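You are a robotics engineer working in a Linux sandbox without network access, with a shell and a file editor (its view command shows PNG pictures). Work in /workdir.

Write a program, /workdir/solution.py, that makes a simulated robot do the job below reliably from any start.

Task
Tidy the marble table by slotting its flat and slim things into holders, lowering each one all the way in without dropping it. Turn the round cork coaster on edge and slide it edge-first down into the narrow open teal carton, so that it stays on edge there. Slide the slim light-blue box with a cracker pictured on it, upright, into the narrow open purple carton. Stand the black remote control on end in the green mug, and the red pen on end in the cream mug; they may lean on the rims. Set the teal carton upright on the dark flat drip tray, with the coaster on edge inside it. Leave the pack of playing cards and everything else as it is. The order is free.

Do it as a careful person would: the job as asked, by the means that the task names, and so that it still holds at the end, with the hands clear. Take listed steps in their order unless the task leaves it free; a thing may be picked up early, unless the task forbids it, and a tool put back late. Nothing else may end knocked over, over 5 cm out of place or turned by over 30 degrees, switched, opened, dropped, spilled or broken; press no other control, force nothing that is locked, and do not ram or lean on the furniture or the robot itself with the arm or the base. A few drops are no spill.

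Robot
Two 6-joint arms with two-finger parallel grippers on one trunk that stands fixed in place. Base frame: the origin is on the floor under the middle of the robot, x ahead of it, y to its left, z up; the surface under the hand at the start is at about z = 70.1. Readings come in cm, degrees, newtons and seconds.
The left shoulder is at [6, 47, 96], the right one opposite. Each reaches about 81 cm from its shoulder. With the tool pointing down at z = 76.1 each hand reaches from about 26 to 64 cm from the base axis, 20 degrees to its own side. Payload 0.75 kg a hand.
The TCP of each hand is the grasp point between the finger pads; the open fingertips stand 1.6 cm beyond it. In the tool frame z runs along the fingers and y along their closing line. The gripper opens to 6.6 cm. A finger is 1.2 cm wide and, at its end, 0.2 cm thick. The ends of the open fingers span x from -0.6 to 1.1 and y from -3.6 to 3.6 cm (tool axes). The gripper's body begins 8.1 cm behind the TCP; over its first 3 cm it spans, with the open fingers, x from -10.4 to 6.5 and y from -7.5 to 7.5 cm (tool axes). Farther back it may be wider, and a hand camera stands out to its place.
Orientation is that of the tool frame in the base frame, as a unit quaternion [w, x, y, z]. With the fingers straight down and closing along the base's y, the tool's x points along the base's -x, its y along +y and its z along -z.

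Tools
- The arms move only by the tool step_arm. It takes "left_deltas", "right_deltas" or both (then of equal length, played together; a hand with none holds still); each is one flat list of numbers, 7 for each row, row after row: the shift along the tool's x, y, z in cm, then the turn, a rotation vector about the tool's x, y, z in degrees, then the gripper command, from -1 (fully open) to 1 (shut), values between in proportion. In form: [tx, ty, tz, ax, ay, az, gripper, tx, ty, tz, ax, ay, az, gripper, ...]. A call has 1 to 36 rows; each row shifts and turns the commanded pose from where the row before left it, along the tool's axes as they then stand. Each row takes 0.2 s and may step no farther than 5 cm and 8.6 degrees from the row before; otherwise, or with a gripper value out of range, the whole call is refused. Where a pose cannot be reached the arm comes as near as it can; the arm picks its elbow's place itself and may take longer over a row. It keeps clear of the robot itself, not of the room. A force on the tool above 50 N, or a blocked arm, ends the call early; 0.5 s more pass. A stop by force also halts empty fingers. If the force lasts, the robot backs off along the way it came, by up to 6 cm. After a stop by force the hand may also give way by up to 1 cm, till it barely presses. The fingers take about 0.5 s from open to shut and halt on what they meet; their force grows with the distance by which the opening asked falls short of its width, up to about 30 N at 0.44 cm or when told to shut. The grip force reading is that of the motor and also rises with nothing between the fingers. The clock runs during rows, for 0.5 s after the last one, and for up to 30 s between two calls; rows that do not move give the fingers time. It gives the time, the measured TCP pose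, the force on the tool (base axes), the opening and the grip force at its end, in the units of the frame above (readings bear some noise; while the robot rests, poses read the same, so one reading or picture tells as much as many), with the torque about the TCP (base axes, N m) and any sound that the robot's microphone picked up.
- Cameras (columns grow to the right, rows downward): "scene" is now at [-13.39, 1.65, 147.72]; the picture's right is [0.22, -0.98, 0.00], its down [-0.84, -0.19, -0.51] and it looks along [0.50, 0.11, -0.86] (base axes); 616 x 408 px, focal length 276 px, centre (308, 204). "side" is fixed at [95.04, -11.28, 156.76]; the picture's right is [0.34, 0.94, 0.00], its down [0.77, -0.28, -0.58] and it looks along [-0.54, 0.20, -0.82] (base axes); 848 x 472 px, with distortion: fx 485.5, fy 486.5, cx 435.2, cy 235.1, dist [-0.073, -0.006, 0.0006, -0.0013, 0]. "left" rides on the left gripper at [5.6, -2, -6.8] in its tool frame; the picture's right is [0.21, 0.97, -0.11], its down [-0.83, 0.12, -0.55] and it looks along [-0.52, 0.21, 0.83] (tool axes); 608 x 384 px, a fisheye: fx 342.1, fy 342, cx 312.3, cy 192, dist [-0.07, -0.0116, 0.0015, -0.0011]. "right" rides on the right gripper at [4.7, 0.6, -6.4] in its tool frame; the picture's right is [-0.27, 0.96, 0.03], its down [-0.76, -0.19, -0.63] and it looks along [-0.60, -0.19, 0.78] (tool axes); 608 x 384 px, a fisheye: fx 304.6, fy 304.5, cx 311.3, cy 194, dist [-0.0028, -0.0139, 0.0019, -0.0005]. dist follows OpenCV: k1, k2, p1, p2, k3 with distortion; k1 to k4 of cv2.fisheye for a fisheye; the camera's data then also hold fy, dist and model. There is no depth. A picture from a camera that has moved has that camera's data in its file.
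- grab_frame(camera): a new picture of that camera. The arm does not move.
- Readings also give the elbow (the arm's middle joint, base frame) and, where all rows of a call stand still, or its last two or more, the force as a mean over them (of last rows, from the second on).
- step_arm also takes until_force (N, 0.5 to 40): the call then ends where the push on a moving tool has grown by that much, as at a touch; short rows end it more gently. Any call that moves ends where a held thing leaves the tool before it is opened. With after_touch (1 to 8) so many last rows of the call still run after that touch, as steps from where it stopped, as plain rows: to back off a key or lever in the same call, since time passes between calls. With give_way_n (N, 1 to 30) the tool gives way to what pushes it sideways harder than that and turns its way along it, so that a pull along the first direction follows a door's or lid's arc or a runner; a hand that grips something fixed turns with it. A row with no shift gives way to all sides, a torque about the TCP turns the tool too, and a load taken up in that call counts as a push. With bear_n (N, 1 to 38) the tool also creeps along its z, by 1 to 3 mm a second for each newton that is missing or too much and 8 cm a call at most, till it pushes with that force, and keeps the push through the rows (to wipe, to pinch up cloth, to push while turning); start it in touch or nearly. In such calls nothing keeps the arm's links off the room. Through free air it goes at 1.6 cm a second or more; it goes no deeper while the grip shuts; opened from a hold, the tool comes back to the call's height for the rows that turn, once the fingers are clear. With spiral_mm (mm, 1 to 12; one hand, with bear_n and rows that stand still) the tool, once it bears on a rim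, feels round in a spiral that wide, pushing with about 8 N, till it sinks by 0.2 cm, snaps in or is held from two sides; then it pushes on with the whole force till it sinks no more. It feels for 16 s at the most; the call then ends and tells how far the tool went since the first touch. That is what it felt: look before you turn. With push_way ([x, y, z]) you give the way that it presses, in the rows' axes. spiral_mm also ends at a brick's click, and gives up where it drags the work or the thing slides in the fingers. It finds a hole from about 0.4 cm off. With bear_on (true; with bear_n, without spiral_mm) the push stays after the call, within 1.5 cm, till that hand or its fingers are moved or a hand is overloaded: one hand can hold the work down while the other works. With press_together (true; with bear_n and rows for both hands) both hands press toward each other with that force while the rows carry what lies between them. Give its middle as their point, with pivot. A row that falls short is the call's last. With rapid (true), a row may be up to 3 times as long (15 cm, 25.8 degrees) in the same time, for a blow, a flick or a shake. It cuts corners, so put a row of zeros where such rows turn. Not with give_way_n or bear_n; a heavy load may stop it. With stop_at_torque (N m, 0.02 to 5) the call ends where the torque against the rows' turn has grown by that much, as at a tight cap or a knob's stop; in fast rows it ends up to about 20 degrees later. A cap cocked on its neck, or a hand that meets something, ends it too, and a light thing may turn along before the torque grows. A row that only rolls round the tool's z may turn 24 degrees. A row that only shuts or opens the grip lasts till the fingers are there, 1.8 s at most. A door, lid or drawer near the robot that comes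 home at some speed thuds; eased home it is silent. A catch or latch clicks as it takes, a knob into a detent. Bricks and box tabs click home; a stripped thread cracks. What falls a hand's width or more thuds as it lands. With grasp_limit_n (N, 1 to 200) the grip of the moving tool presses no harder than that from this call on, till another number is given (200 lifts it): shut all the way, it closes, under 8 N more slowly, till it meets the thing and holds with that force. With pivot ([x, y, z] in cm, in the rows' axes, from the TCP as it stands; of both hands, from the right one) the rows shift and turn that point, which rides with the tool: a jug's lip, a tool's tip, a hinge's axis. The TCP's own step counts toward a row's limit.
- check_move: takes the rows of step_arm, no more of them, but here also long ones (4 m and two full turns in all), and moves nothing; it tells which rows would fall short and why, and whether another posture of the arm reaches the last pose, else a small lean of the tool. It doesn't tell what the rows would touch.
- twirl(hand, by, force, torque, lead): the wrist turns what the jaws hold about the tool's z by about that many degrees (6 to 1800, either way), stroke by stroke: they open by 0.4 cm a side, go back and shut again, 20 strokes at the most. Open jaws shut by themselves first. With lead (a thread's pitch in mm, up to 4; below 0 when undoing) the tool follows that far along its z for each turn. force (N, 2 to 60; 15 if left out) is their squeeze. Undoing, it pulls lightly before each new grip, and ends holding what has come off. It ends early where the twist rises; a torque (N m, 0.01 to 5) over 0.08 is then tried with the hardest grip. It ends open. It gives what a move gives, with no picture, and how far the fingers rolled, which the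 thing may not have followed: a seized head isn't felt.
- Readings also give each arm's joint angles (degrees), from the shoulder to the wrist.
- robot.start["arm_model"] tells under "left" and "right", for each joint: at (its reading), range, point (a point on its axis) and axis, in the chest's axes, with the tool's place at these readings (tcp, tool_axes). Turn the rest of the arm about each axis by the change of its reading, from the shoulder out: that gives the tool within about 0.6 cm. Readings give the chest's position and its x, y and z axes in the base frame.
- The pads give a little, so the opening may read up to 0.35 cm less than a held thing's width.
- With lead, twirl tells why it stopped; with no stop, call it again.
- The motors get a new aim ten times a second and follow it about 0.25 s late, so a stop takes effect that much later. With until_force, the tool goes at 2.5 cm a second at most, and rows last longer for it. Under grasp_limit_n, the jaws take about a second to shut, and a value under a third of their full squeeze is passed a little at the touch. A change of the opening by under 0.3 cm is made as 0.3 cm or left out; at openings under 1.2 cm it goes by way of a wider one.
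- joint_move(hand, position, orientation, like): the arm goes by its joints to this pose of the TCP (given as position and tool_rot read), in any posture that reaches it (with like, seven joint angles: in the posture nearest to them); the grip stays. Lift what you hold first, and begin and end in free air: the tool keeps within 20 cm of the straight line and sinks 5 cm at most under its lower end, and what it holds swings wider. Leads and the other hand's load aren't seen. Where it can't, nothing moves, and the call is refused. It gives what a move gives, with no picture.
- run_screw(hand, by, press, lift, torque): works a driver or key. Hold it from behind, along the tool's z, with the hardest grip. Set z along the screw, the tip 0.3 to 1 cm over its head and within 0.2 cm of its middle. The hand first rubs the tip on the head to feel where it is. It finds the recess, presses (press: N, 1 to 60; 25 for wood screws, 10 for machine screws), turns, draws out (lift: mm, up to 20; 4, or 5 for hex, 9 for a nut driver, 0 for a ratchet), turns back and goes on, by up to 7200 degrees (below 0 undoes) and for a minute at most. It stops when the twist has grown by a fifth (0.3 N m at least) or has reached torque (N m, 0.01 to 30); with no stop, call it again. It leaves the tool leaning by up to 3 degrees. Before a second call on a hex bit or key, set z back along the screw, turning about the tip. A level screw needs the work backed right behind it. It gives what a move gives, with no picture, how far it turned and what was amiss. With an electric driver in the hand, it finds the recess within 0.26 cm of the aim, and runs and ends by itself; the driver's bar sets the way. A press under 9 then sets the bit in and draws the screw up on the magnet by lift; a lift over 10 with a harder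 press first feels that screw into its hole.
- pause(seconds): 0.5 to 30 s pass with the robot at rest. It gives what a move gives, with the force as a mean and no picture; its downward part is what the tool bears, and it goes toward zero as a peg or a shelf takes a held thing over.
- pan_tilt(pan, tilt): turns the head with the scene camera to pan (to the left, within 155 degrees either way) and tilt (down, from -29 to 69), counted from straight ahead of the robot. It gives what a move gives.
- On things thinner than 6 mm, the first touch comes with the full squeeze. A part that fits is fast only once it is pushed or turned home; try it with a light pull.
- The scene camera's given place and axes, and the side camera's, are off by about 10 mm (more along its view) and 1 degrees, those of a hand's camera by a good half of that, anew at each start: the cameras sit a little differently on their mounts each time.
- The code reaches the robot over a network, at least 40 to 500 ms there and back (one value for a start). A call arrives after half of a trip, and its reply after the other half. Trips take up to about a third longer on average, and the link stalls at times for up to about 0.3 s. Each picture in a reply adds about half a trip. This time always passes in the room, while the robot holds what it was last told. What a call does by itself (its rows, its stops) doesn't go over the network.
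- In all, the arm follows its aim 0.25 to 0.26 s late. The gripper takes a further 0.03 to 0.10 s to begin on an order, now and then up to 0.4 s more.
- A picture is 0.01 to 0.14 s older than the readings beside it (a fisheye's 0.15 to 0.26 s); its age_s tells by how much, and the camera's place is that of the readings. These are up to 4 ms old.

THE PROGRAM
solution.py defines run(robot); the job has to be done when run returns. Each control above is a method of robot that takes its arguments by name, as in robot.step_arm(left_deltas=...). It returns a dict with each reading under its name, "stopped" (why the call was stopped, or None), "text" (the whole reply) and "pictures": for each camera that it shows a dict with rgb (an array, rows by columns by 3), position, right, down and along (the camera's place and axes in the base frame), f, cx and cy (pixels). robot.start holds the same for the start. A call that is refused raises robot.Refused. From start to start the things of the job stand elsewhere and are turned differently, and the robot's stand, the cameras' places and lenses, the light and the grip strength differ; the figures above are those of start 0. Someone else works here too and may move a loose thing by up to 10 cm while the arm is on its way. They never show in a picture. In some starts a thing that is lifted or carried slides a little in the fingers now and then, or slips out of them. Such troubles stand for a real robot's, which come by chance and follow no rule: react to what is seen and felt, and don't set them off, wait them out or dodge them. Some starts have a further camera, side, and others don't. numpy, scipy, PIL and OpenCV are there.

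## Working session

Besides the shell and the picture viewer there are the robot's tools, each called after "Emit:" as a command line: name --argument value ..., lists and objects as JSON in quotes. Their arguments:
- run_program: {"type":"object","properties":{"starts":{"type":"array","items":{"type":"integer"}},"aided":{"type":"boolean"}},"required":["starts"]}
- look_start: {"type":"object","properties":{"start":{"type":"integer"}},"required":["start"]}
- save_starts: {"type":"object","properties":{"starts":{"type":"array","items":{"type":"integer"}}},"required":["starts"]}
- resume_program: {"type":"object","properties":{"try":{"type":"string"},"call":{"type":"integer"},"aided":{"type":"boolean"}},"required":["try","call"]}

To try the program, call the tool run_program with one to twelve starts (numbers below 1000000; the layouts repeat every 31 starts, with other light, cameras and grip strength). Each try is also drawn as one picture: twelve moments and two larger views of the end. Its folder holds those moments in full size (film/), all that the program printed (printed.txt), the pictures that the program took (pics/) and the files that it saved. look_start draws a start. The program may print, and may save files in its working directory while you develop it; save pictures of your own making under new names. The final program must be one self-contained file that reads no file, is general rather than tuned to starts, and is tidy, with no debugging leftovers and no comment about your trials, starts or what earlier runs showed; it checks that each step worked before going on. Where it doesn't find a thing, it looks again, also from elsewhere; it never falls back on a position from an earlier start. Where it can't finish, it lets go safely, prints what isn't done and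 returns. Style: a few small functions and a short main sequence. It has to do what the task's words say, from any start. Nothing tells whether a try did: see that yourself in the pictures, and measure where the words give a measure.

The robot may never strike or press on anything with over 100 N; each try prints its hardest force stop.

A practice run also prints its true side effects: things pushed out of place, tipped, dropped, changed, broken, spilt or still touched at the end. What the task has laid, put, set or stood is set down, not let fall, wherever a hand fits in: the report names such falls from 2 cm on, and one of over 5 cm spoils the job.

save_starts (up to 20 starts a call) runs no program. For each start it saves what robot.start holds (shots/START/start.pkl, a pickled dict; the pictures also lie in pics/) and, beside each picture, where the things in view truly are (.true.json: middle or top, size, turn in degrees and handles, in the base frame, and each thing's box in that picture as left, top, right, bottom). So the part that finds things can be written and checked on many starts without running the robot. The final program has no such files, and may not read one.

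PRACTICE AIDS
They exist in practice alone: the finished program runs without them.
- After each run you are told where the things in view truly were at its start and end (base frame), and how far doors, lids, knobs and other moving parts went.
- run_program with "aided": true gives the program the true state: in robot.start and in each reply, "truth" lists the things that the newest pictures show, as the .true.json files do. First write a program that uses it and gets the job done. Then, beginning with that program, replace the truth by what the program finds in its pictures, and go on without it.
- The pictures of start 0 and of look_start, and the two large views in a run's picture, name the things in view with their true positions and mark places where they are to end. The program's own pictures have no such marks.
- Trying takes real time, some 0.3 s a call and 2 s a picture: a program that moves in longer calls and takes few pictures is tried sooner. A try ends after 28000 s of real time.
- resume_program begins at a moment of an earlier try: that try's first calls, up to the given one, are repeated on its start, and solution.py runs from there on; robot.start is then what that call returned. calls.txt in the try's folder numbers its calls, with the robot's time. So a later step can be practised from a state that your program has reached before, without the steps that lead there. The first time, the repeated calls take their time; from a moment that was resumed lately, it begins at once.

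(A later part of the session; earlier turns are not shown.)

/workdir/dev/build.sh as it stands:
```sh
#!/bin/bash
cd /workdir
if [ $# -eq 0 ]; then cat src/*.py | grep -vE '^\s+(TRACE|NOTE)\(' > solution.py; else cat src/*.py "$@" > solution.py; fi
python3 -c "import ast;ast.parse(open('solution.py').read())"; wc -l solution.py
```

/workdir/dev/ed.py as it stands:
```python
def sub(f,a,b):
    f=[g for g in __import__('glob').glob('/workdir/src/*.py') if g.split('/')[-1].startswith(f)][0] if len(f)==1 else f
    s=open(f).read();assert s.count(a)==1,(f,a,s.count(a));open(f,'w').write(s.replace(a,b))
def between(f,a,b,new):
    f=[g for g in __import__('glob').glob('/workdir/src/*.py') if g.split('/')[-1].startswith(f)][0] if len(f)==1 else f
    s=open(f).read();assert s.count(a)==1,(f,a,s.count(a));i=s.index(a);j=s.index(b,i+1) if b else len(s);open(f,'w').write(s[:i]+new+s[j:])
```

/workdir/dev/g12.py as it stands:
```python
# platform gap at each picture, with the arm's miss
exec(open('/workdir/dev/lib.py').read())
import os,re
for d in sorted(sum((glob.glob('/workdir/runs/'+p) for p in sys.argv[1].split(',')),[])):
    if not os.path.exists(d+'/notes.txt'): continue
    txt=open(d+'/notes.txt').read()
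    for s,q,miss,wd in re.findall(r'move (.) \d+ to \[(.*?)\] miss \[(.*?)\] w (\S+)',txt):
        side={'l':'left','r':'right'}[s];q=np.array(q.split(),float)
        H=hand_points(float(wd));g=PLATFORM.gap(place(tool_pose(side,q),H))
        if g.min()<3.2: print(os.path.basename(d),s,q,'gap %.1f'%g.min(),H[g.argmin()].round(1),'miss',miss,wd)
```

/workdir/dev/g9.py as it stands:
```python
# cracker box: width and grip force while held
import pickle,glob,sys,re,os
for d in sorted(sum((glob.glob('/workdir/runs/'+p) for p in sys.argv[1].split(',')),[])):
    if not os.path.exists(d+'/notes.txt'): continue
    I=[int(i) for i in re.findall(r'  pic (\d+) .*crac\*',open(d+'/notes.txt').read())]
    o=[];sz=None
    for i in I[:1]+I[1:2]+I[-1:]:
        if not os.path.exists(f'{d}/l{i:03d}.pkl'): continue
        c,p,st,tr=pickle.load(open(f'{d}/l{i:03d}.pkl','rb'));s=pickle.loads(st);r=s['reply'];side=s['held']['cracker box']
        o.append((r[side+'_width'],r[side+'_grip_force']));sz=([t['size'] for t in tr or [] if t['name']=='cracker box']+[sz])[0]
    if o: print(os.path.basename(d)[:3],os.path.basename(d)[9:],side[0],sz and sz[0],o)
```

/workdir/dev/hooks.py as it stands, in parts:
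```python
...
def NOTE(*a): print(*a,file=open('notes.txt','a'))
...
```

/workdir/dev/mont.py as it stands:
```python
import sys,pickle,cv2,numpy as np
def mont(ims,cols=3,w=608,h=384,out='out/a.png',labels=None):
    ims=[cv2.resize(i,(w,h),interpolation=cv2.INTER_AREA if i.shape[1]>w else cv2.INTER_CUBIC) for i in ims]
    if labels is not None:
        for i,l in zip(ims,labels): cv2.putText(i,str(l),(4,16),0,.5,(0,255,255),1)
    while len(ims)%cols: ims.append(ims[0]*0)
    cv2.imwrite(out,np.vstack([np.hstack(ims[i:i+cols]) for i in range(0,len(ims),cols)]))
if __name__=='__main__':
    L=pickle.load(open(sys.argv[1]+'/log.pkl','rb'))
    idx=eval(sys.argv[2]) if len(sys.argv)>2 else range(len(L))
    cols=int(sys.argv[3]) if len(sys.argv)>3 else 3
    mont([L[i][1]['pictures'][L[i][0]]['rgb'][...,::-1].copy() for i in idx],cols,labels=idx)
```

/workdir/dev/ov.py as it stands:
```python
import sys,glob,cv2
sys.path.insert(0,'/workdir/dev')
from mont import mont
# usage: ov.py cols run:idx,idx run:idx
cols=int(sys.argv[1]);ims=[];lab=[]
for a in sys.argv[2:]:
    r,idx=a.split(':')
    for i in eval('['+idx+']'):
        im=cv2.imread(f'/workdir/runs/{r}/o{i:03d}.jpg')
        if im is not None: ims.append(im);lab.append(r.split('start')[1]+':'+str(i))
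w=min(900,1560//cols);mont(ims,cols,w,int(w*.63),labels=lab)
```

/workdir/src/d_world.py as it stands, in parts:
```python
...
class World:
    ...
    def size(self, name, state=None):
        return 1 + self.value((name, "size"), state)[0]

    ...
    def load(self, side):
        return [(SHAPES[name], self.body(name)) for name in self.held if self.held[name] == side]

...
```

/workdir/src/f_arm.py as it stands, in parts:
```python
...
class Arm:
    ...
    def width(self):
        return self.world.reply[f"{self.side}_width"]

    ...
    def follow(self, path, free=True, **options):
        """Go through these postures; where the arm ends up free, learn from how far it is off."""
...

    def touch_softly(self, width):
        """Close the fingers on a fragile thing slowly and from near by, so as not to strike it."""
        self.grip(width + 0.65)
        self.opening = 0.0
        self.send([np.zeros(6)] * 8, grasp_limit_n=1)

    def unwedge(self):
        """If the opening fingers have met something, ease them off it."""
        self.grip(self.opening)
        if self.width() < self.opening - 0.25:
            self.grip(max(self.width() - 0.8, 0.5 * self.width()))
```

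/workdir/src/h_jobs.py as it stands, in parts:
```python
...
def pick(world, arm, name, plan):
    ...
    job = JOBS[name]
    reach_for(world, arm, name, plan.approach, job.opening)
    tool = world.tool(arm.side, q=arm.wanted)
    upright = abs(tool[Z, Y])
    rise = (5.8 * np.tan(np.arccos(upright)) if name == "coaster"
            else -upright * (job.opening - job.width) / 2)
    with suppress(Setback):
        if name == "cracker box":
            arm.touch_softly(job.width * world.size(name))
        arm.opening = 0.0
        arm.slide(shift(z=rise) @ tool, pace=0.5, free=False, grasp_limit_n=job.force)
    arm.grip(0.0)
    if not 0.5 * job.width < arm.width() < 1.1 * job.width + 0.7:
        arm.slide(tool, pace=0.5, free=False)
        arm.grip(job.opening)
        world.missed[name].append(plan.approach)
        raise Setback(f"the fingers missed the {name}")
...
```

```bash
cd /workdir && export OMP_NUM_THREADS=1 && python3 dev/g12.py '01*,02*,03*' | grep -v 020_start104 | awk '{k=$1 $2; n[k]++; if(n[k]<=400) print}' | grep -E "7\.5|-11|6\.4" | awk '!s[$1 $3 $4 $5 $6]++' | cut -c1-130 | head -30
```

```text
012_start1 l [-62.  49.  88.  50.  99. 118.] gap 2.5 [-11.    2.3 -13.6] miss -0.07  0.14  0.08 3.97
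012_start1 l [-62.  54.  86.  49.  96. 115.] gap 2.4 [-11.    2.3 -13.6] miss -0.08  0.04 -0.09 3.97
012_start1 r [ 67.  52.  65. -10.  71. 128.] gap 3.0 [ 1.9 -7.5 -8.1] miss  0.1   0.07 -0.01 6.59
012_start1 r [ 67.  57.  64. -11.  67. 128.] gap 2.9 [  1.9  -7.5 -10.5] miss -0.02 -0.28  0.14 6.51
013_start0 r [  69.   48.   72.  -32.   30. -127.] gap 1.6 [-11.   -2.3 -13.6] miss -0.12  0.16  0.07 3.6
013_start0 r [  69.   53.   72.  -36.   27. -122.] gap 1.0 [-11.   -2.3 -13.6] miss -0.26  0.04  0.02 3.6
013_start0 r [  69.   59.   70.  -40.   24. -117.] gap 0.9 [-11.   -2.3 -13.6] miss  0.05 -0.17  0.31 3.56
013_start0 r [  69.   44.   71.  -27.   35. -132.] gap 3.0 [-11.   -2.3  -9. ] miss  0.03 -0.26 -0.36 1.15
013_start11 l [-57.  53.  87. -57.  56.  90.] gap 0.4 [-1.9 -7.5 -8.1] miss  0.22 -0.47  1.03 0.0
013_start11 r [ 69.  55.  58.  -7.  78. 160.] gap 0.9 [ 1.9 -7.5 -8.1] miss -0.12 -0.09 -0.02 6.6
013_start11 r [ 69.  55.  59.  -7.  78. 160.] gap 0.8 [ 1.9 -7.5 -8.1] miss 0.1  0.28 0.35 6.6
013_start11 r [ 69.  60.  58.  -7.  73. 161.] gap 0.8 [  1.9  -7.5 -10.5] miss -0.16 -0.43  0.09 6.53
013_start2 l [-64.  38.  89.  41.  51.  75.] gap 3.1 [-11.   -2.3 -13.6] miss -0.25  0.    0.03 3.6
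013_start2 l [-64.  43.  89.  44.  47.  70.] gap 2.5 [-11.   -2.3 -13.6] miss -0.08 -0.09  0.06 3.6
013_start2 r [ 54.  30. 112.  19.  36. 133.] gap 1.7 [-1.9 -7.5 -8.1] miss  0.15 -0.26 -0.05 6.61
013_start2 r [ 54.  37. 111.  23.  31. 128.] gap 1.6 [-1.9 -7.5 -8.1] miss -0.16 -0.63  0.12 6.55
013_start3 r [  41.   18.  134.   88.   30. -126.] gap 2.9 [ 1.9  7.5 -8.1] miss 0.09 0.03 0.05 6.59
013_start3 r [  41.   26.  133.  102.   30. -143.] gap 2.4 [ 1.9  7.5 -8.1] miss 0.23 0.18 0.09 6.59
013_start3 r [  41.   26.  134.  102.   30. -142.] gap 1.8 [ 1.9  7.5 -8.1] miss -0.03  0.03 -0.01 6.59
013_start3 r [  41.   35.  131.  116.   32. -157.] gap 2.7 [  1.9   7.5 -10.5] miss  0.03 -0.04  0.2  6.52
013_start4 l [ -34.   21.  133.   14.   53. -130.] gap 2.4 [ 1.9  7.5 -8.1] miss  0.5  -0.34  0.   3.6
013_start4 l [ -34.   30.  132.   16.   45. -133.] gap 2.0 [ 1.9  7.5 -8.1] miss -0.21 -0.11  0.35 3.5
013_start4 l [ -34.   31.  132.   16.   45. -133.] gap 1.8 [ 1.9  7.5 -8.1] miss  0.22 -0.24  0.39 1.02
013_start8 l [ -28.  -17.  148.   -1.   51. -116.] gap 1.9 [0.8 3.5 1.6] miss -0.07  0.09  0.1  6.55
013_start8 l [ -28.  -16.  148.   -1.   51. -116.] gap 1.6 [0.8 3.5 1.6] miss -0.18  0.14 -0.15 6.55
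013_start8 l [ -28.   -7.  151.   -1.   38. -116.] gap 0.4 [ 1.4  4.5 -0.7] miss  0.1  -0.12  0.04 6.55
013_start8 r [ 43.  31. 127.  51.  37.  70.] gap -0.2 [ 1.9 -7.5 -8.1] miss -0.04  0.13  0.16 6.58
014_start12 r [  22.   22.  139.   69.   41. -140.] gap 2.7 [-1.9  7.5 -8.1] miss  0.1   0.08 -0.01 6.6
014_start12 r [  22.   32.  137.   79.   38. -153.] gap 2.9 [-1.9  7.5 -8.1] miss  0.13 -0.1   0.18 6.57
014_start12 r [  22.   33.  137.   80.   38. -153.] gap 2.8 [-1.9  7.5 -8.1] miss  0.19 -0.1   0.2  4.78Exception ignored on flushing sys.stdout:
BrokenPipeError: [Errno 32] Broken pipe
```

```bash
cd /workdir && grep -n -A34 "PLAN cracker" runs/035_start127/notes.txt | cut -c1-200 | tail -22; grep -n -B8 -A4 "SETBACK" runs/035_start117/notes.txt | cut -c1-200 | head -50; cat dev/hooks.py
```

```text
142-         move l 1 to [-27.   3. 129.  -6.  45. -32.] miss [-0.23  0.19 -0.14] w 6.54
143-         move l 1 to [-27.   3. 129.  -6.  45. -32.] miss [-0.11  0.1  -0.06] w 6.54
144-         move l 1 to [-27.   3. 129.  -6.  45. -32.] miss [ 0.03 -0.05  0.05] w 6.54
145-         move l 8 to [-27.  10. 131.  -6.  36. -32.] miss [ 0.05 -0.15  0.1 ] w 6.54
146-  pic 47 l 316 crac pen  
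147-confirm cracker box True [-0. -0. -0.  0.  0.  0.] [ 0.1  0.1  0.1 -0.  -0.  -0.2]
148-         move l 1 to [-27.  10. 131.  -6.  36. -32.] miss [ 0.08 -0.13  0.07] w 3.33
149-  pic 48 l 324 crac* pen   T:[ 0.3 -0.   4.9] err [ 0.  -0.1  0. ] tilt 0 z70.0
150-{'pen', 'cracker box'}
151-         move l 18 to [-27.  -6. 121.  -5.  63. -32.] miss [-0.07 -0.06 -0.18] w 3.33
152-  pic 49 l 330 crac* purp pen   T:[ 0.2 -0.1  5.1] err [-0.  -0.1  0.2] tilt 0 z82.6
153-> slot_in cracker box
154-         move l 17 to [-49.  25.  83. -12.  64. -21.] miss [ 0.24  0.16 -0.24] w 3.33
155-  pic 50 l 337 coas gree crac* purp teal remo pen   T:[0.3 0.1 5.1] err [0.1 0.  0.2] tilt 9 z80.4
156-         move l 8 to [-30.  20.  87.  -7.  70. -29.] miss [ 0.13 -0.05 -0.11] w 3.33
157-         move r 38 to [51. 20. 67. 24. 71. 57.] miss [ 0.06 -0.26  0.03] w 6.61
158-  pic 51 l 352 crac* purp   T:[ 0.2 -0.1  5. ] err [-0.  -0.1  0.2] tilt 1 z82.3
159-  pic 52 r 352 coas crac* purp teal remo pen tray   T:[ 0.2 -0.1  5. ] err [-0.1 -0.1  0.1] tilt 1 z82.3
160-confirm purple carton True [-0.   0.   0.   0.  -0.3 -0.3] [ 0.   0.4 12.   0.1 -0.4 -0.7]
161-         move l 3 to [-30.  22.  91.  -7.  64. -29.] miss [-0.13  0.09 -0.01] w 3.33
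162-         move l 1 to [-30.  22.  91.  -7.  64. -29.] miss [0.11 0.03 0.01] w 3.33
163-  pic 53 l 358 crac* purp   T:[ 0.3 -0.1  5. ] err [ 0.  -0.1  0.1] tilt 2 z79.0
188-         move l 4 to [-51.  39.  91. -34.  49.  54.] miss [ 0.05 -0.01  0.02] w 0.07
189-  pic 62 l 370 gree pen LOST {'remote'}
190-      try remote [ 47.2 -55.8  72.1] sup 0.39 share 1.00 match 0.34
191-      try remote [ 40.4 -67.6  72.1] sup 0.40 share 1.00 match 0.33
192-      try remote [ 72.5 -59.8  72.1] sup 0.31 share 1.00 match 0.43
193-      try remote [24.2 -7.1 72.1] sup 0.31 share 0.77 match -0.27
194-  pic 63 s 370 coas gree purp teal crea tray LOST {'remote'}
195-confirm remote False [-0.   0.   0.  -0.  -0.  -0.1] [-0.  -0.1  0.   0.   0.2  0.2]
196:! SETBACK push the remote or the load has shifted
197-         move l 13 to [-51.  30.  88. -29.  59.  47.] miss [-0.23  0.17 -0.2 ] w 0.07
198-      try remote [ 40.6 -66.4  72.1] sup 0.41 share 1.00 match 0.31
199-      try remote [ 63.6 -59.9  72.1] sup 0.37 share 1.00 match 0.40
200-      try remote [ 37.6 -89.1  72.1] sup 0.38 share 1.00 match 0.23
import pickle,time,traceback
exec(open('/workdir/dev/truth.py').read())
LOG=[];SAVE_LOG=True
class Tap:
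    def __init__(s,r): s.r=r;s.last=None
    def __getattr__(s,k): return getattr(s.r,k)
    def grab_frame(s,camera): s.last=s.r.grab_frame(camera=camera);return s.last
def state(w):
    d={k:v for k,v in w.__dict__.items() if k not in('robot','views','belief','clutter')};d['mean']=w.belief.mean;d['cov']=w.belief.cov;d['bits']=np.packbits(w.clutter)
    return pickle.dumps(d)
def NOTE(*a): print(*a,file=open('notes.txt','a'))
def TRACE(w,name,view,fit,proof,pose,std):
    if name in w.lost: NOTE('      try',name,place(w.parent(name)@pose,SHAPES[name].middle)[0].round(1),'sup %.2f share %.2f match %.2f'%(fit.support,fit.share,fit.match))
_init=World.__init__
def init(w,robot):
    for c in ('left','right','scene'):
        if c not in robot.start['pictures']: r=robot.grab_frame(camera=c);robot.start['pictures'][c]=r['pictures'][c];robot.start['truth']=r.get('truth',[])
    _init(w,Tap(robot));globals()['W']=w
World.__init__=init
_look=World.look
TN={'remote':'remote control','teal carton':'peppermint tea box','purple carton':'berry tea box'}
G=None
def look(w,camera):
    global G
    st=state(w);K=dict(w.known);B={k:w.middle(k) for k in K}
    seen=_look(w,camera);r=w.robot.last;i=len(LOG);LOG.append(0)
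    p=dict(r['pictures'][camera]);cv2.imwrite(f'o{i:03d}.jpg',overlay(w,camera,p,seen))
    if SAVE_LOG: p['rgb']=cv2.imencode('.png',p['rgb'])[1];pickle.dump((camera,p,st,r.get('truth')),open(f'l{i:03d}.pkl','wb'))
    if i==13 and 'truth' in r: G=align(w,true_poses(w.robot.start['truth']))
    tr=[f'NEW {k} {(w.middle(k)-B.get(k,0)).round(1)}' for k in w.known if K.get(k) is not w.known[k] and k not in w.inside]
    for n,side in w.held.items():
        for t in r.get('truth',[]):
            if t['name']==TN.get(n,n):
                c=place(inv(G@w.tool(side)),np.array([t['centre']]))[0];e=place(inv(w.tool(side))@w.body(n),SHAPES[n].middle*[0,0,1])[0]
                tr.append(f"T:{c.round(1)} err {(c-e).round(1)} tilt {t['tilt']} z{t['foot_top_z'][0]}")
    NOTE(f'  pic {i}',camera[0],round(w.reply['time_s']),' '.join(n[:4]+('*' if n in w.held else '') for n in SHAPES if n in seen),'LOST' if w.lost else '',w.lost or '',*tr)
    return seen
World.look=look
_follow=Arm.follow
def follow(a,path,**o):
    _follow(a,path,**o);m=a.joints()-a.wanted
    NOTE('         move',a.side[0],len(path),'to',a.wanted.round(0),'miss',(tool_pose(a.side,a.joints())-tool_pose(a.side,a.wanted))[:3,3].round(2),'w',a.width())
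Arm.follow=follow
def wrapf(n):
    f=globals()[n]
    def g(*a,**k):
        NOTE('>',n,*[x for x in a if isinstance(x,str)])
        try: return f(*a,**k)
        except Setback as e: NOTE('! SETBACK',n,e);raise
    globals()[n]=g
for n in ('pick','push','slot_in','set_down','let_go','survey'): wrapf(n)
```

```bash
cd /workdir && export OMP_NUM_THREADS=1 && python3 - <<'E'
import pickle
for i in (47,48,49,53):
    c,p,st,tr=pickle.load(open(f'runs/035_start127/l{i:03d}.pkl','rb'));print([t for t in tr if 'crack' in t['name']]); r=pickle.loads(st)['reply'] if 0 else None
E
python3 dev/g9.py '01[3-9]*,02*,03[0-4]*' 2>&1 | awk '{print}' | cut -c1-80 | head -90; python3 dev/ov.py 2 035_start127:47,48
```

```text
[{'name': 'cracker box', 'centre': [32.4, 32.3, 76.1], 'size': [3.8, 6.6, 12.3], 'yaw': -88.0, 'tilt': 0, 'foot_top_z': [70.0, 82.2]}]
[{'name': 'cracker box', 'centre': [32.4, 32.2, 76.1], 'size': [3.8, 6.6, 12.3], 'yaw': -88.0, 'tilt': 0, 'foot_top_z': [70.0, 82.2]}]
[{'name': 'cracker box', 'centre': [32.3, 32.2, 88.7], 'size': [3.8, 6.6, 12.3], 'yaw': -88.0, 'tilt': 0, 'foot_top_z': [82.6, 94.9]}]
[{'name': 'cracker box', 'centre': [44.2, 22.9, 85.2], 'size': [3.8, 6.6, 12.3], 'yaw': -93.0, 'tilt': 2, 'foot_top_z': [79.0, 91.4]}]
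013 0 l 3.7 [(3.64, 6.8), (3.64, 5.9), (3.64, 6.3)]
013 11 l 3.7 [(3.63, 6.9), (3.63, 6.5), (3.63, 7.2)]
013 2 l 3.8 [(3.67, 7.7), (3.67, 7.5), (3.67, 7.7)]
013 3 l 3.8 [(3.65, 8.0), (3.65, 7.5), (3.65, 7.9)]
013 4 l 3.9 [(3.81, 5.7), (3.81, 6.6), (3.81, 6.3)]
013 8 l 3.8 [(3.48, 7.5), (3.48, 7.3), (3.48, 7.0)]
014 10 l 3.9 [(3.72, 8.3), (3.72, 7.5), (3.72, 7.9)]
014 12 l 3.9 [(3.69, 6.5), (3.69, 5.7), (3.69, 6.2)]
014 13 r 3.7 [(3.61, 8.3), (3.61, 8.4), (3.61, 8.2)]
014 5 l 3.9 [(3.83, 7.3), (3.83, 6.8), (3.83, 7.5)]
014 6 l 3.7 [(3.57, 6.2), (3.57, 6.3), (3.57, 6.3)]
014 7 l 3.9 [(3.85, 6.2), (3.85, 6.4), (3.85, 7.2)]
014 8 l 3.8 [(3.48, 7.9), (3.48, 7.3), (3.48, 7.3)]
014 9 l 3.8 [(3.25, 7.5), (3.25, 7.2), (3.22, 7.0)]
016 6 l 3.7 [(3.57, 3.9), (3.57, 4.7), (3.57, 4.3)]
016 7 l 3.9 [(3.88, 4.1), (3.85, 4.2), (3.85, 3.9)]
016 8 l 3.8 [(3.7, 3.5), (3.7, 2.9), (3.7, 2.6)]
016 9 l 3.8 [(3.61, 3.2), (3.61, 3.1), (3.61, 2.9)]
017 14 l 3.8 [(3.63, 2.9), (3.63, 2.6), (3.63, 2.6)]
017 15 l 3.8 [(3.74, 4.3), (3.74, 4.4), (3.74, 4.4)]
017 16 l 3.9 [(3.83, 4.8), (3.83, 3.8), (3.83, 4.1)]
017 17 l 3.7 [(3.5, 4.6), (3.5, 4.6), (3.5, 5.3)]
017 18 l 3.8 [(3.74, 6.1), (3.74, 6.5), (3.74, 5.9)]
017 19 l 3.9 [(3.82, 4.2), (3.82, 4.7), (3.82, 4.2)]
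017 20 l 4.0 [(3.82, 6.1), (3.82, 6.2), (3.82, 6.5)]
017 21 l 3.9 [(3.85, 4.1), (3.85, 4.8), (3.85, 4.3)]
017 23 l 4.0 [(3.89, 3.3), (3.89, 3.4), (3.89, 3.9)]
017 24 l 3.9 [(3.88, 2.3), (3.88, 2.5), (3.88, 2.8)]
017 25 l 3.8 [(3.74, 3.9), (3.74, 4.3), (3.74, 4.3)]
017 26 r 3.8 [(3.71, 3.4), (3.71, 3.5), (3.71, 4.3)]
019 101 l 3.8 [(3.76, 3.6), (3.76, 3.5), (3.78, 3.1)]
019 102 l 3.8 [(3.74, 6.0), (3.74, 5.7), (3.77, 4.9)]
020 104 l 3.7 [(3.68, 2.9), (3.71, 2.9), (3.68, 2.9)]
020 106 r 3.7 [(3.67, 2.7), (3.65, 5.2), (3.65, 5.2)]
020 107 l 3.8 [(3.68, 3.3), (3.68, 2.6), (3.68, 2.8)]
022 104 l 3.7 [(3.68, 3.2), (3.68, 3.9), (3.65, 6.2)]
023 39 l 3.8 [(3.67, 6.1), (3.67, 6.0), (3.67, 5.9)]
023 42 l 3.7 [(3.6, 2.9), (3.6, 3.3), (3.6, 3.5)]
023 54 l 4.0 [(3.86, 4.4), (3.86, 3.9), (3.86, 3.7)]
023 55 l 3.9 [(3.71, 4.1), (3.71, 3.8), (3.71, 4.0)]
023 70 l 3.8 [(3.71, 4.9), (3.71, 5.1), (3.71, 5.1)]
023 73 l 3.7 [(3.67, 5.7), (3.67, 6.3), (3.67, 5.9)]
023 85 l 4.0 [(3.89, 5.1), (3.89, 5.2), (3.89, 5.1)]
023 86 l 3.9 [(3.63, 3.0), (3.63, 3.4), (3.63, 3.8)]
027 108 l 3.8 [(3.74, 5.9), (3.74, 6.2), (3.74, 6.2)]
027 109 l 3.9 [(3.86, 6.6), (3.86, 6.2), (3.86, 6.2)]
027 110 l 3.7 [(3.63, 4.7), (3.63, 5.1), (3.63, 4.6)]
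027 111 l 3.8 [(3.72, 4.3), (3.72, 3.9), (3.72, 4.4)]
027 112 l 3.9 [(3.89, 2.2), (3.89, 2.9), (3.89, 3.2)]
027 42 l 3.7 [(3.56, 5.2), (3.56, 5.0), (3.56, 4.5)]
027 86 l 3.9 [(3.42, 4.0), (3.42, 4.1), (3.42, 3.8)]
031 113 l 4.0 [(3.94, 2.2), (3.94, 2.6), (3.94, 2.3)]
031 114 l 3.9 [(3.82, 2.4), (3.82, 2.5), (3.82, 3.5)]
031 115 l 3.8 [(3.72, 3.4), (3.72, 2.8), (3.72, 3.4)]
031 116 l 4.0 [(3.86, 3.9), (3.86, 4.2), (3.86, 3.8)]
031 117 l 3.9 [(3.38, 1.0), (3.38, 1.1), (3.38, 1.3)]
031 118 l 3.8 [(3.69, 2.8), (3.69, 1.5), (3.69, 2.4)]
031 119 r 3.8 [(3.27, 3.9), (3.25, 3.4), (3.25, 3.7)]
031 120 l 3.9 [(3.87, 3.2), (3.87, 1.9), (3.87, 2.8)]
031 121 l 3.8 [(3.66, 3.3), (3.66, 2.6), (3.66, 2.9)]
031 122 l 3.7 [(2.96, 3.5), (2.96, 2.9), (2.96, 3.5)]
031 54 l 4.0 [(3.89, 2.3), (3.89, 2.7), (3.89, 3.1)]
031 86 l 3.9 [(3.76, 2.2), (3.76, 2.2), (3.76, 2.7)]
```

View /workdir/out/a.png

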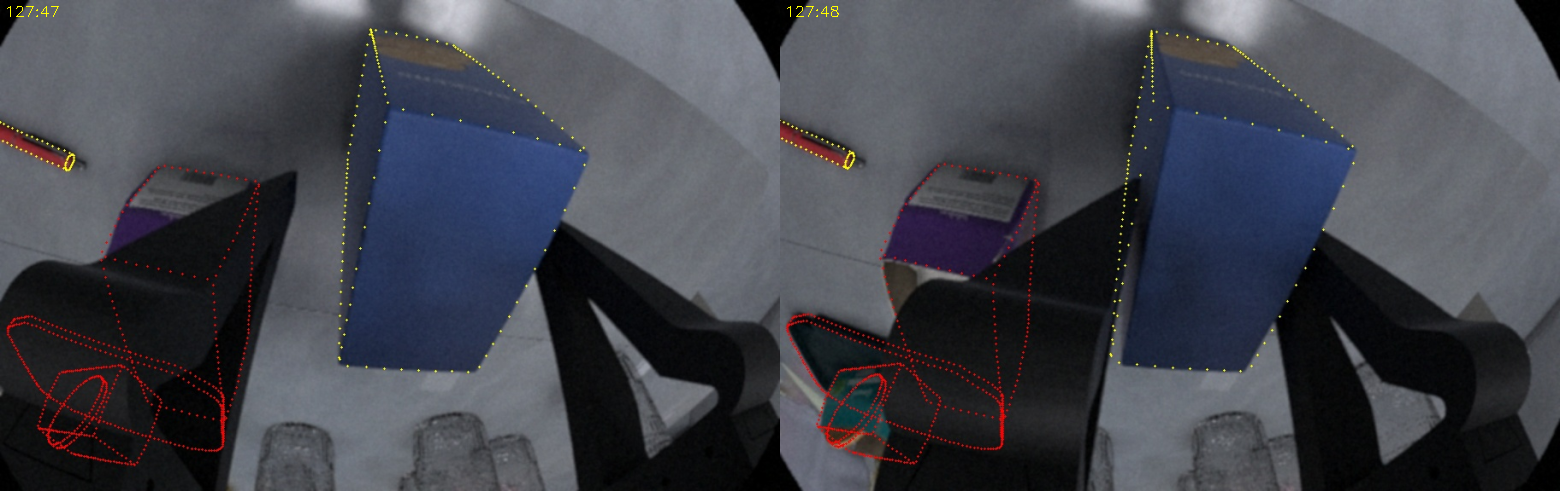

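```bash
cd /workdir && grep -E " 3(1[4-9]|2[0-5])\." runs/035_start127/calls.txt; ls runs | tail -30 | tr '\n' ' '; for d in runs/028* runs/029* runs/030* runs/032* runs/033* runs/034*; do echo $d; head -c 1500 $d/printed.txt; done | cut -c1-200 | head -90
```

```text
131 315.9 s step_arm
132 316.1 s grab_frame
133 318.8 s step_arm
134 322.1 s step_arm
135 323.3 s step_arm
136 324.5 s step_arm
137 324.9 s grab_frame
028_start86 029_start86 030_start86 031_start113 031_start114 031_start115 031_start116 031_start117 031_start118 031_start119 031_start120 031_start121 031_start122 031_start54 031_start86 032_start122 033_start122 034_start117 035_start117 035_start119 035_start122 035_start123 035_start124 035_start125 035_start126 035_start127 035_start128 035_start129 035_start130 035_start86 runs/028_start86
1 {'grasp_limit_n': 1.5} 297.2 3.72 3.8
1 {'grasp_limit_n': 2} 298.9 3.44 3.1
1 {'grasp_limit_n': 2.5} 300.1 3.44 3.7
1 {'grasp_limit_n': 3} 301.2 3.44 3.1
1 {'grasp_limit_n': 3.5} 302.4 3.44 3.3
1 {'grasp_limit_n': 4} 303.6 3.44 3.4
1 {} 308.3 3.44 3.2
-1 {} 310.1 6.6 0.0
1 {'grasp_limit_n': 1.5} 313.4 3.42 4.0
-1 {} 315.2 6.6 0.0
1 {'grasp_limit_n': 2} 318.4 3.44 3.1
-1 {} 320.2 6.6 0.0
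1 {'grasp_limit_n': 3} 323.6 3.42 3.6
-1 {} 325.0 6.6 0.1
1 {'grasp_limit_n': 4} 328.2 3.42 4.1
-1 {} 330.0 6.6 0.1
1 {'grasp_limit_n': 4} 333.4 3.42 3.8
-1 {} 335.1 6.6 0.0
1 {'grasp_limit_n': 1.5} 338.5 3.42 3.3
runs/029_start86
1 (297.2, 3.67, 6.1) (298.3, 3.58, 3.4) (302.1, 3.58, 3.6)
1 (307.1, 3.63, 1.7) (308.2, 3.63, 1.8) (312.0, 3.63, 1.6)
1 (316.9, 3.64, 1.9) (318.0, 3.64, 1.6) (321.8, 3.64, 2.0)
1.5 (326.3, 3.64, 1.5) (327.5, 3.64, 1.6) (331.2, 3.64, 1.1)
1.5 (336.1, 3.64, 1.4) (337.3, 3.64, 1.4) (341.0, 3.64, 1.3)
1.5 (345.6, 3.64, 0.9) (346.8, 3.64, 1.2) (350.5, 3.64, 1.9)
2 (355.9, 3.57, 3.5) (357.1, 3.58, 3.2) (360.9, 3.58, 3.7)
2 (365.8, 3.58, 2.5) (366.9, 3.58, 3.5) (370.7, 3.58, 3.4)
2 (375.0, 3.63, 2.1) (376.2, 3.63, 1.9) (379.9, 3.63, 1.3)
3 (385.2, 3.55, 3.1) (386.4, 3.55, 2.7) (390.1, 3.55, 2.8)
3 (395.9, 3.51, 3.1) (397.2, 3.49, 2.3) (401.0, 3.49, 2.9)
runs/030_start86
4.1 (296.0, 4.06, 0.0)
4.05 (297.9, 4.06, 0.0)
4.0 (299.6, 3.98, 0.1)
3.95 (301.4, 3.98, 0.1)
3.9 (303.5, 3.87, 0.3)
3.85 (309.9, 3.89, 0.6)
3.8 (312.0, 3.83, 1.4)
3.75 (314.1, 3.79, 1.4)
3.7 (316.6, 3.76, 2.6)
3.65 (318.2, 3.67, 5.6)
limit 2 (319.3, 3.66, 2.7) (322.1, 3.64, 2.7)
limit 3 (323.2, 3.64, 3.3) (326.0, 3.64, 2.8)
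limit 4 (327.1, 3.64, 2.7) (329.9, 3.64, 2.7)
4.0 (332.6, 3.94, 0.0)
3.95 (334.4, 3.93, 0.1)
3.9 (336.1, 3.94, 0.1)
3.85 (337.9, 3.85, 0.0)
3.8 (339.5, 3.84, 0.2)
3.75 (341.6, 3.76, 0.9)
3.7 (344.1, 3.7, 1.6)
3.65 (346.3, 3.67, 2.3)
3.6 (348.3, 3.64, 2.8)
3.55 (350.0, 3.64, 3.1)
3.5 (351.6, 3.58, 5.8)
runs/032_start122
3.9 (290.5, 3.86, 0.1, '') (3.86, 0.1, '')
3.85 (294.3, 3.86, 0.1, '') (3.86, 0.2, '')
3.8 (297.5, 3.74, 0.1, '') (3.74, 0.3, '')
3.75 (301.1, 3.74, 0.1, '') (3.74, 0.7, '')
3.7 (304.3, 3.71, 1.4, '') (3.71, 1.1, '')
3.65 (307.7, 3.67, 1.8, '') (3.67, 1.7, '')
3.6 (310.9, 3.67, 2.7, '') (3.67, 2.2, '')
3.55 (315.6, 3.51, 0.1, 'stopped in row 2 (left hand): the held thing left the tool; ') (3.51, 0.5, '')
3.5 (319.0, 3.51, 0.1, '') (3.51, 0.0, '')
3.45 (322.1, 3.43, 0.1, '') (3.43, 0.5, '')
3.4 (325.5, 3.43, 0.3, '') (3.43, 0.1, '')
3.35 (328.8, 3.39, 1.0, '') (3.39, 1.6, '')
3.3 (331.9, 3.35, 1.9, '') (3.35, 1.7, '')
3.25 (336.1, 3.2, 0.1, 'stopped in row 2 (left hand): the held thing left the tool; ') (3.2, 0.2, '')
3.2 (339.5, 3.2, 0.0, '') (3.2, 0.3, '')
3.15 (342.7, 3.16, 0.4, '') (3.16, 1.1, '')
runs/033_start122
6.6 (3.67, 2.1) (3.67, 2.4) (3.67, 2.8)
4.3 (3.67, 2.6) (3.67, 3.0) (3.67, 2.7)
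4.3 (3.71, 1.6) (3.67, 2.6) (3.67, 2.7)
4.3 (3.67, 2.3) (3.67, 2.8) (3.67, 2.0)
6.6 (3.67, 2.3) (3.67, 2.8) (3.67, 2.8)
4 (3.63, 4.2) 5 (3.63, 4.0) 6 (3.63, 4.6) 7 (3.59, 7.2) 8 (3.59, 7.0) 9 (3.51, 7.5) 10 (3.51, 8.4) 12 (3.31, 10.0) runs/034_start117
6.6 (3.58, 2.9) (3.58, 2.3) (3.58, 1.6)
4.3 (3.64, 1.5) (3.58, 3.1) (3.58, 2.8)
4.3 (3.64, 1.3) (3.56, 3.0) (3.56, 3.4)
4.3 (3.62, 1.9) (3.6, 2.7) (3.6, 1.9)
6.6 (3.64, 1.9) (3.58, 2.6) (3.58, 2.2)
4 (3.58, 2.7) 5 (3.55, 4.0) 6 (3.55, 4.4) 7 (3.49, 7.4) 8 (3.47, 7.1) 9 (3.47, 7.0) 10 (3.24, 7.9) 12 (3.08, 9.2) 
```

```bash
cd /workdir && cat > solution.py <<'E'
def run(robot):
    def go(w,n=2,**o):
        r=robot.step_arm(left_deltas=[0,0,0,0,0,0,1-2*w/6.6]*n,**o);return (r['time_s'],r['left_width'],r['left_grip_force'])
    print(go(4.45))
    print(go(0,8,grasp_limit_n=1))
    print(go(0,2,grasp_limit_n=4))
    print(go(0,2))
    for k in range(8):
        go(6.6);print(k,go(4.45),go(0,8,grasp_limit_n=1),go(0,2,grasp_limit_n=4),go(0,2))
E
```

```text
(no output)
```

Emit:
resume_program --try "035_start127" --call 132

```text
start 127: the program ran to its end; ended at 402 s after 44 calls; force stops 0; side effects: crackers box broken; crackers box is still touched; picture: runs/036_start127/film.png
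truly, at the start (base frame, cm): remote control middle [26.8, -12.9, 70.8], turned 178.0 degrees; pen middle [35.9, 8.3, 70.5], turned -106.0 degrees; coaster middle [44.1, 22.9, 77.6], turned -93.0 degrees; tea carton top [48.4, 4.5, 70.2], turned 79.0 degrees; cracker box middle [32.4, 32.3, 76.1], turned -88.0 degrees; tea carton top [44.1, 22.9, 70.2], turned -3.0 degrees; peppermint tea box middle [48.4, 4.5, 73.6], turned 79.0 degrees; drip tray middle [64.0, 10.2, 70.7], turned 84.0 degrees; pack of cards middle [41.0, -10.0, 80.5], turned -93.0 degrees; berry tea box middle [44.1, 22.9, 73.6], turned -3.0 degrees; mug middle [44.3, -10.2, 74.7], turned -3.0 degrees; mug middle [51.3, -19.9, 74.7], turned -13.0 degrees; embossed glass middle [67.5, 30.2, 75.4], turned -21.0 degrees; embossed glass middle [63.1, 45.4, 75.4], turned -75.0 degrees; mug middle [37.1, -36.2, 74.7], turned -173.0 degrees; embossed glass middle [52.5, 57.7, 75.4], turned -64.0 degrees
truly, at the end (base frame, cm): remote control middle [26.8, -12.9, 70.8], turned 178.0 degrees; pen middle [35.9, 8.3, 70.5], turned -106.0 degrees; coaster middle [62.4, 7.4, 75.2], turned -109.0 degrees; tea carton top [63.8, 8.7, 70.5], turned 120.0 degrees; cracker box middle [32.4, 32.2, 76.1], turned -88.0 degrees; tea carton top [44.1, 22.9, 70.2], turned -3.0 degrees; peppermint tea box middle [63.8, 8.7, 73.9], turned 120.0 degrees; drip tray middle [64.0, 10.2, 70.7], turned 84.0 degrees; berry tea box middle [44.1, 22.9, 73.6], turned -3.0 degrees; embossed glass middle [52.5, 57.7, 75.4], turned -64.0 degrees; embossed glass middle [63.1, 45.4, 75.4], turned -75.0 degrees; embossed glass middle [67.5, 30.2, 75.4], turned -21.0 degrees; embossed glass middle [68.9, 54.7, 75.4], turned -80.0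 degrees; pack of cards middle [41.0, -10.0, 80.5], turned -93.0 degrees; mug middle [44.3, -10.2, 74.7], turned -3.0 degrees
(317.9, 4.44, 0.1)
(321.4, 3.33, 3.4)
(322.7, 3.33, 3.2)
(323.9, 3.33, 3.1)
0 (327.7, 4.51, 0.1) (330.9, 3.11, 2.9) (332.1, 3.11, 2.9) (333.4, 3.11, 2.9)
1 (337.1, 4.51, 0.0) (340.5, 3.04, 3.5) (341.8, 3.04, 3.8) (343.0, 3.04, 3.7)
2 (346.6, 4.48, 0.0) (350.0, 3.04, 3.2) (351.2, 3.04, 2.9) (352.5, 3.04, 3.4)
3 (356.3, 4.51, 0.1) (359.7, 3.01, 2.9) (361.1, 3.01, 2.8) (362.3, 3.01, 3.8)
4 (366.1, 4.51, 0.0) (369.5, 3.01, 3.1) (370.7, 3.01, 2.9) (371.9, 3.01, 3.6)
5 (375.9, 4.41, 0.0) (379.3, 2.97, 3.0) (380.6, 2.97, 2.9) (381.8, 2.97, 2.7)
6 (385.7, 4.38, 0.0) (389.2, 2.9, 3.6) (390.4, 2.9, 2.6) (391.6, 2.9, 3.0)
7 (395.4, 4.51, 0.0) (398.8, 2.97, 1.5) (400.6, 2.9, 3.4) (401.8, 2.9, 3.7)
```

```bash
cd /workdir && cat > solution.py <<'E'
def run(robot):
    def go(w,n=2,**o):
        r=robot.step_arm(left_deltas=[0,0,0,0,0,0,1-2*w/6.6]*n,**o);return (r['time_s'],r['left_width'],r['left_grip_force'],(r['stopped'] or '')[-20:])
    print(go(4.45))
    for rep in range(3):
        for k in range(14):
            w=round(3.85-0.05*k,2)
            a=go(w+0.6);b=go(w,3,grasp_limit_n=(1,4,200)[rep]);print(w,a[1],b)
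            if b[2]>2.5: break
        print('rep')
    print(go(0,2,grasp_limit_n=4),go(0,2))
E
```

```text
(no output)
```

Emit:
resume_program --try "035_start127" --call 132

```text
start 127: the program ran to its end; ended at 367 s after 33 calls; force stops 0; side effects: crackers box is still touched; picture: runs/037_start127/film.png
truly, at the start (base frame, cm): remote control middle [26.8, -12.9, 70.8], turned 178.0 degrees; pen middle [35.9, 8.3, 70.5], turned -106.0 degrees; coaster middle [44.1, 22.9, 77.6], turned -93.0 degrees; tea carton top [48.4, 4.5, 70.2], turned 79.0 degrees; cracker box middle [32.4, 32.3, 76.1], turned -88.0 degrees; tea carton top [44.1, 22.9, 70.2], turned -3.0 degrees; peppermint tea box middle [48.4, 4.5, 73.6], turned 79.0 degrees; drip tray middle [64.0, 10.2, 70.7], turned 84.0 degrees; pack of cards middle [41.0, -10.0, 80.5], turned -93.0 degrees; berry tea box middle [44.1, 22.9, 73.6], turned -3.0 degrees; mug middle [44.3, -10.2, 74.7], turned -3.0 degrees; mug middle [51.3, -19.9, 74.7], turned -13.0 degrees; embossed glass middle [67.5, 30.2, 75.4], turned -21.0 degrees; embossed glass middle [63.1, 45.4, 75.4], turned -75.0 degrees; mug middle [37.1, -36.2, 74.7], turned -173.0 degrees; embossed glass middle [52.5, 57.7, 75.4], turned -64.0 degrees
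truly, at the end (base frame, cm): remote control middle [26.8, -12.9, 70.8], turned 178.0 degrees; pen middle [35.9, 8.3, 70.5], turned -106.0 degrees; coaster middle [62.4, 7.4, 75.2], turned -109.0 degrees; tea carton top [63.8, 8.7, 70.5], turned 120.0 degrees; cracker box middle [32.5, 32.2, 76.1], turned -88.0 degrees; tea carton top [44.1, 22.9, 70.2], turned -3.0 degrees; peppermint tea box middle [63.8, 8.7, 73.9], turned 120.0 degrees; drip tray middle [64.0, 10.2, 70.7], turned 84.0 degrees; berry tea box middle [44.1, 22.9, 73.6], turned -3.0 degrees; embossed glass middle [52.5, 57.7, 75.4], turned -64.0 degrees; embossed glass middle [63.1, 45.4, 75.4], turned -75.0 degrees; embossed glass middle [67.5, 30.2, 75.4], turned -21.0 degrees; embossed glass middle [68.9, 54.7, 75.4], turned -80.0 degrees; pack of cards middle [41.0, -10.0, 80.5], turned -93.0 degrees; mug middle [44.3, -10.2, 74.7], turned -3.0 degrees
(317.9, 4.44, 0.0, '')
3.85 4.44 (321.0, 3.78, 0.7, '')
3.8 4.38 (324.1, 3.71, 0.7, '')
3.75 4.3 (327.1, 3.74, 1.2, '')
3.7 4.34 (330.3, 3.67, 1.9, '')
3.65 4.3 (333.1, 3.67, 2.6, '')
rep
3.85 4.48 (336.1, 3.88, 0.4, '')
3.8 4.38 (339.3, 3.71, 1.9, '')
3.75 4.3 (342.5, 3.74, 0.3, '')
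3.7 4.34 (345.6, 3.67, 1.9, '')
3.65 4.3 (349.2, 3.67, 2.0, 'now the measured one')
3.6 4.17 (352.7, 3.6, 4.2, 'now the measured one')
rep
3.85 4.41 (355.7, 3.81, 0.1, '')
3.8 4.41 (358.6, 3.81, 0.1, '')
3.75 4.3 (361.6, 3.74, 0.6, '')
3.7 4.34 (364.5, 3.6, 4.6, '')
rep
(365.7, 3.6, 4.4, '') (366.9, 3.6, 4.3, '')
```

```bash
cd /workdir && cat > solution.py <<'E'
def run(robot):
    def go(w,n=2,**o):
        r=robot.step_arm(left_deltas=[0,0,0,0,0,0,1-2*w/6.6]*n,**o)
        if r['stopped']: print(r['stopped'])
        return (r['left_width'],r['left_grip_force'])
    print(go(4.45))
    for rep in range(8):
        for k in range(14):
            w=round(3.85-0.05*k,2)
            a=go(w+0.6);b=go(w,2,grasp_limit_n=4)
            if b[1]>(2.5,2.5,2,2,1.5,1.5,1,1)[rep]: break
        print(w,b,go(0,2,grasp_limit_n=4),go(0,2),go(0,6))
E
```

```text
(no output)
```

Emit:
resume_program --try "035_start127" --call 132

```text
start 127: the program ran to its end; ended at 457 s after 97 calls; force stops 0; side effects: crackers box is still touched; picture: runs/038_start127/film.png
truly, at the start (base frame, cm): remote control middle [26.8, -12.9, 70.8], turned 178.0 degrees; pen middle [35.9, 8.3, 70.5], turned -106.0 degrees; coaster middle [44.1, 22.9, 77.6], turned -93.0 degrees; tea carton top [48.4, 4.5, 70.2], turned 79.0 degrees; cracker box middle [32.4, 32.3, 76.1], turned -88.0 degrees; tea carton top [44.1, 22.9, 70.2], turned -3.0 degrees; peppermint tea box middle [48.4, 4.5, 73.6], turned 79.0 degrees; drip tray middle [64.0, 10.2, 70.7], turned 84.0 degrees; pack of cards middle [41.0, -10.0, 80.5], turned -93.0 degrees; berry tea box middle [44.1, 22.9, 73.6], turned -3.0 degrees; mug middle [44.3, -10.2, 74.7], turned -3.0 degrees; mug middle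 [51.3, -19.9, 74.7], turned -13.0 degrees; embossed glass middle [67.5, 30.2, 75.4], turned -21.0 degrees; embossed glass middle [63.1, 45.4, 75.4], turned -75.0 degrees; mug middle [37.1, -36.2, 74.7], turned -173.0 degrees; embossed glass middle [52.5, 57.7, 75.4], turned -64.0 degrees
truly, at the end (base frame, cm): remote control middle [26.8, -12.9, 70.8], turned 178.0 degrees; pen middle [35.9, 8.3, 70.5], turned -106.0 degrees; coaster middle [62.4, 7.4, 75.2], turned -109.0 degrees; tea carton top [63.8, 8.7, 70.5], turned 120.0 degrees; cracker box middle [32.3, 32.1, 76.1], turned -88.0 degrees; tea carton top [44.1, 22.9, 70.2], turned -3.0 degrees; peppermint tea box middle [63.8, 8.7, 73.9], turned 120.0 degrees; drip tray middle [64.0, 10.2, 70.7], turned 84.0 degrees; berry tea box middle [44.1, 22.9, 73.6], turned -3.0 degrees; embossed glass middle [52.5, 57.7, 75.4], turned -64.0 degrees; embossed glass middle [63.1, 45.4, 75.4], turned -75.0 degrees; embossed glass middle [67.5, 30.2, 75.4], turned -21.0 degrees; pack of cards middle [41.0, -10.0, 80.5], turned -93.0 degrees; embossed glass middle [68.9, 54.7, 75.4], turned -80.0 degrees; mug middle [44.3, -10.2, 74.7], turned -3.0 degrees
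(4.44, 0.0)
stopped in row 2 (left hand): the held thing left the tool; the commanded pose is now the measured one
stopped in row 2 (left hand): the held thing left the tool; the commanded pose is now the measured one
3.6 (3.6, 3.9) (3.6, 4.6) (3.6, 4.3) (3.6, 4.6)
3.6 (3.64, 3.5) (3.64, 3.5) (3.64, 3.4) (3.64, 3.6)
3.65 (3.6, 5.3) (3.6, 5.0) (3.6, 4.9) (3.6, 4.6)
3.7 (3.64, 2.7) (3.64, 2.6) (3.64, 2.1) (3.64, 2.4)
3.7 (3.6, 4.2) (3.6, 4.9) (3.6, 4.9) (3.6, 4.4)
3.7 (3.6, 4.7) (3.6, 5.0) (3.6, 4.6) (3.6, 5.1)
3.75 (3.67, 1.9) (3.6, 2.4) (3.6, 2.9) (3.6, 3.6)
3.7 (3.67, 1.2) (3.57, 4.2) (3.57, 3.8) (3.57, 3.7)
```

```bash
cd /workdir && python3 - <<'E'
exec(open('dev/ed.py').read())
between('f','    def touch_softly','    def unwedge','''    def touch_softly(self, width, force):
        """Close the fingers on a fragile thing by ever narrower tries, until they press lightly."""
        posture = self.wanted
        for narrow in np.arange(width + 0.2, width - 0.7, -0.05):
            for self.opening in (narrow + 0.6, narrow):
                with suppress(Setback):
                    self.follow([posture], free=False, grasp_limit_n=force)
            NOTE("touch", round(narrow, 2), self.width(), self.world.reply[f"{self.side}_grip_force"], self.world.reply["stopped"])
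            if self.world.reply[f"{self.side}_grip_force"] > force / 2:
                break

''')
sub('h','arm.touch_softly(job.width * world.size(name))','arm.touch_softly(job.width * world.size(name), job.force)')
E
cat dev/ed.py; grep -n -A14 "def touch_softly" src/f_arm.py; dev/build.sh dev/hooks.py
```

```text
def sub(f,a,b):
    f=[g for g in __import__('glob').glob('/workdir/src/*.py') if g.split('/')[-1].startswith(f)][0] if len(f)==1 else f
    s=open(f).read();assert s.count(a)==1,(f,a,s.count(a));open(f,'w').write(s.replace(a,b))
def between(f,a,b,new):
    f=[g for g in __import__('glob').glob('/workdir/src/*.py') if g.split('/')[-1].startswith(f)][0] if len(f)==1 else f
    s=open(f).read();assert s.count(a)==1,(f,a,s.count(a));i=s.index(a);j=s.index(b,i+1) if b else len(s);open(f,'w').write(s[:i]+new+s[j:])
191:    def touch_softly(self, width, force):
192-        """Close the fingers on a fragile thing by ever narrower tries, until they press lightly."""
193-        posture = self.wanted
194-        for narrow in np.arange(width + 0.2, width - 0.7, -0.05):
195-            for self.opening in (narrow + 0.6, narrow):
196-                with suppress(Setback):
197-                    self.follow([posture], free=False, grasp_limit_n=force)
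198-            NOTE("touch", round(narrow, 2), self.width(), self.world.reply[f"{self.side}_grip_force"], self.world.reply["stopped"])
199-            if self.world.reply[f"{self.side}_grip_force"] > force / 2:
200-                break
201-
202-    def unwedge(self):
203-        """If the opening fingers have met something, ease them off it."""
204-        self.grip(self.opening)
205-        if self.width() < self.opening - 0.25:
1883 solution.py
```

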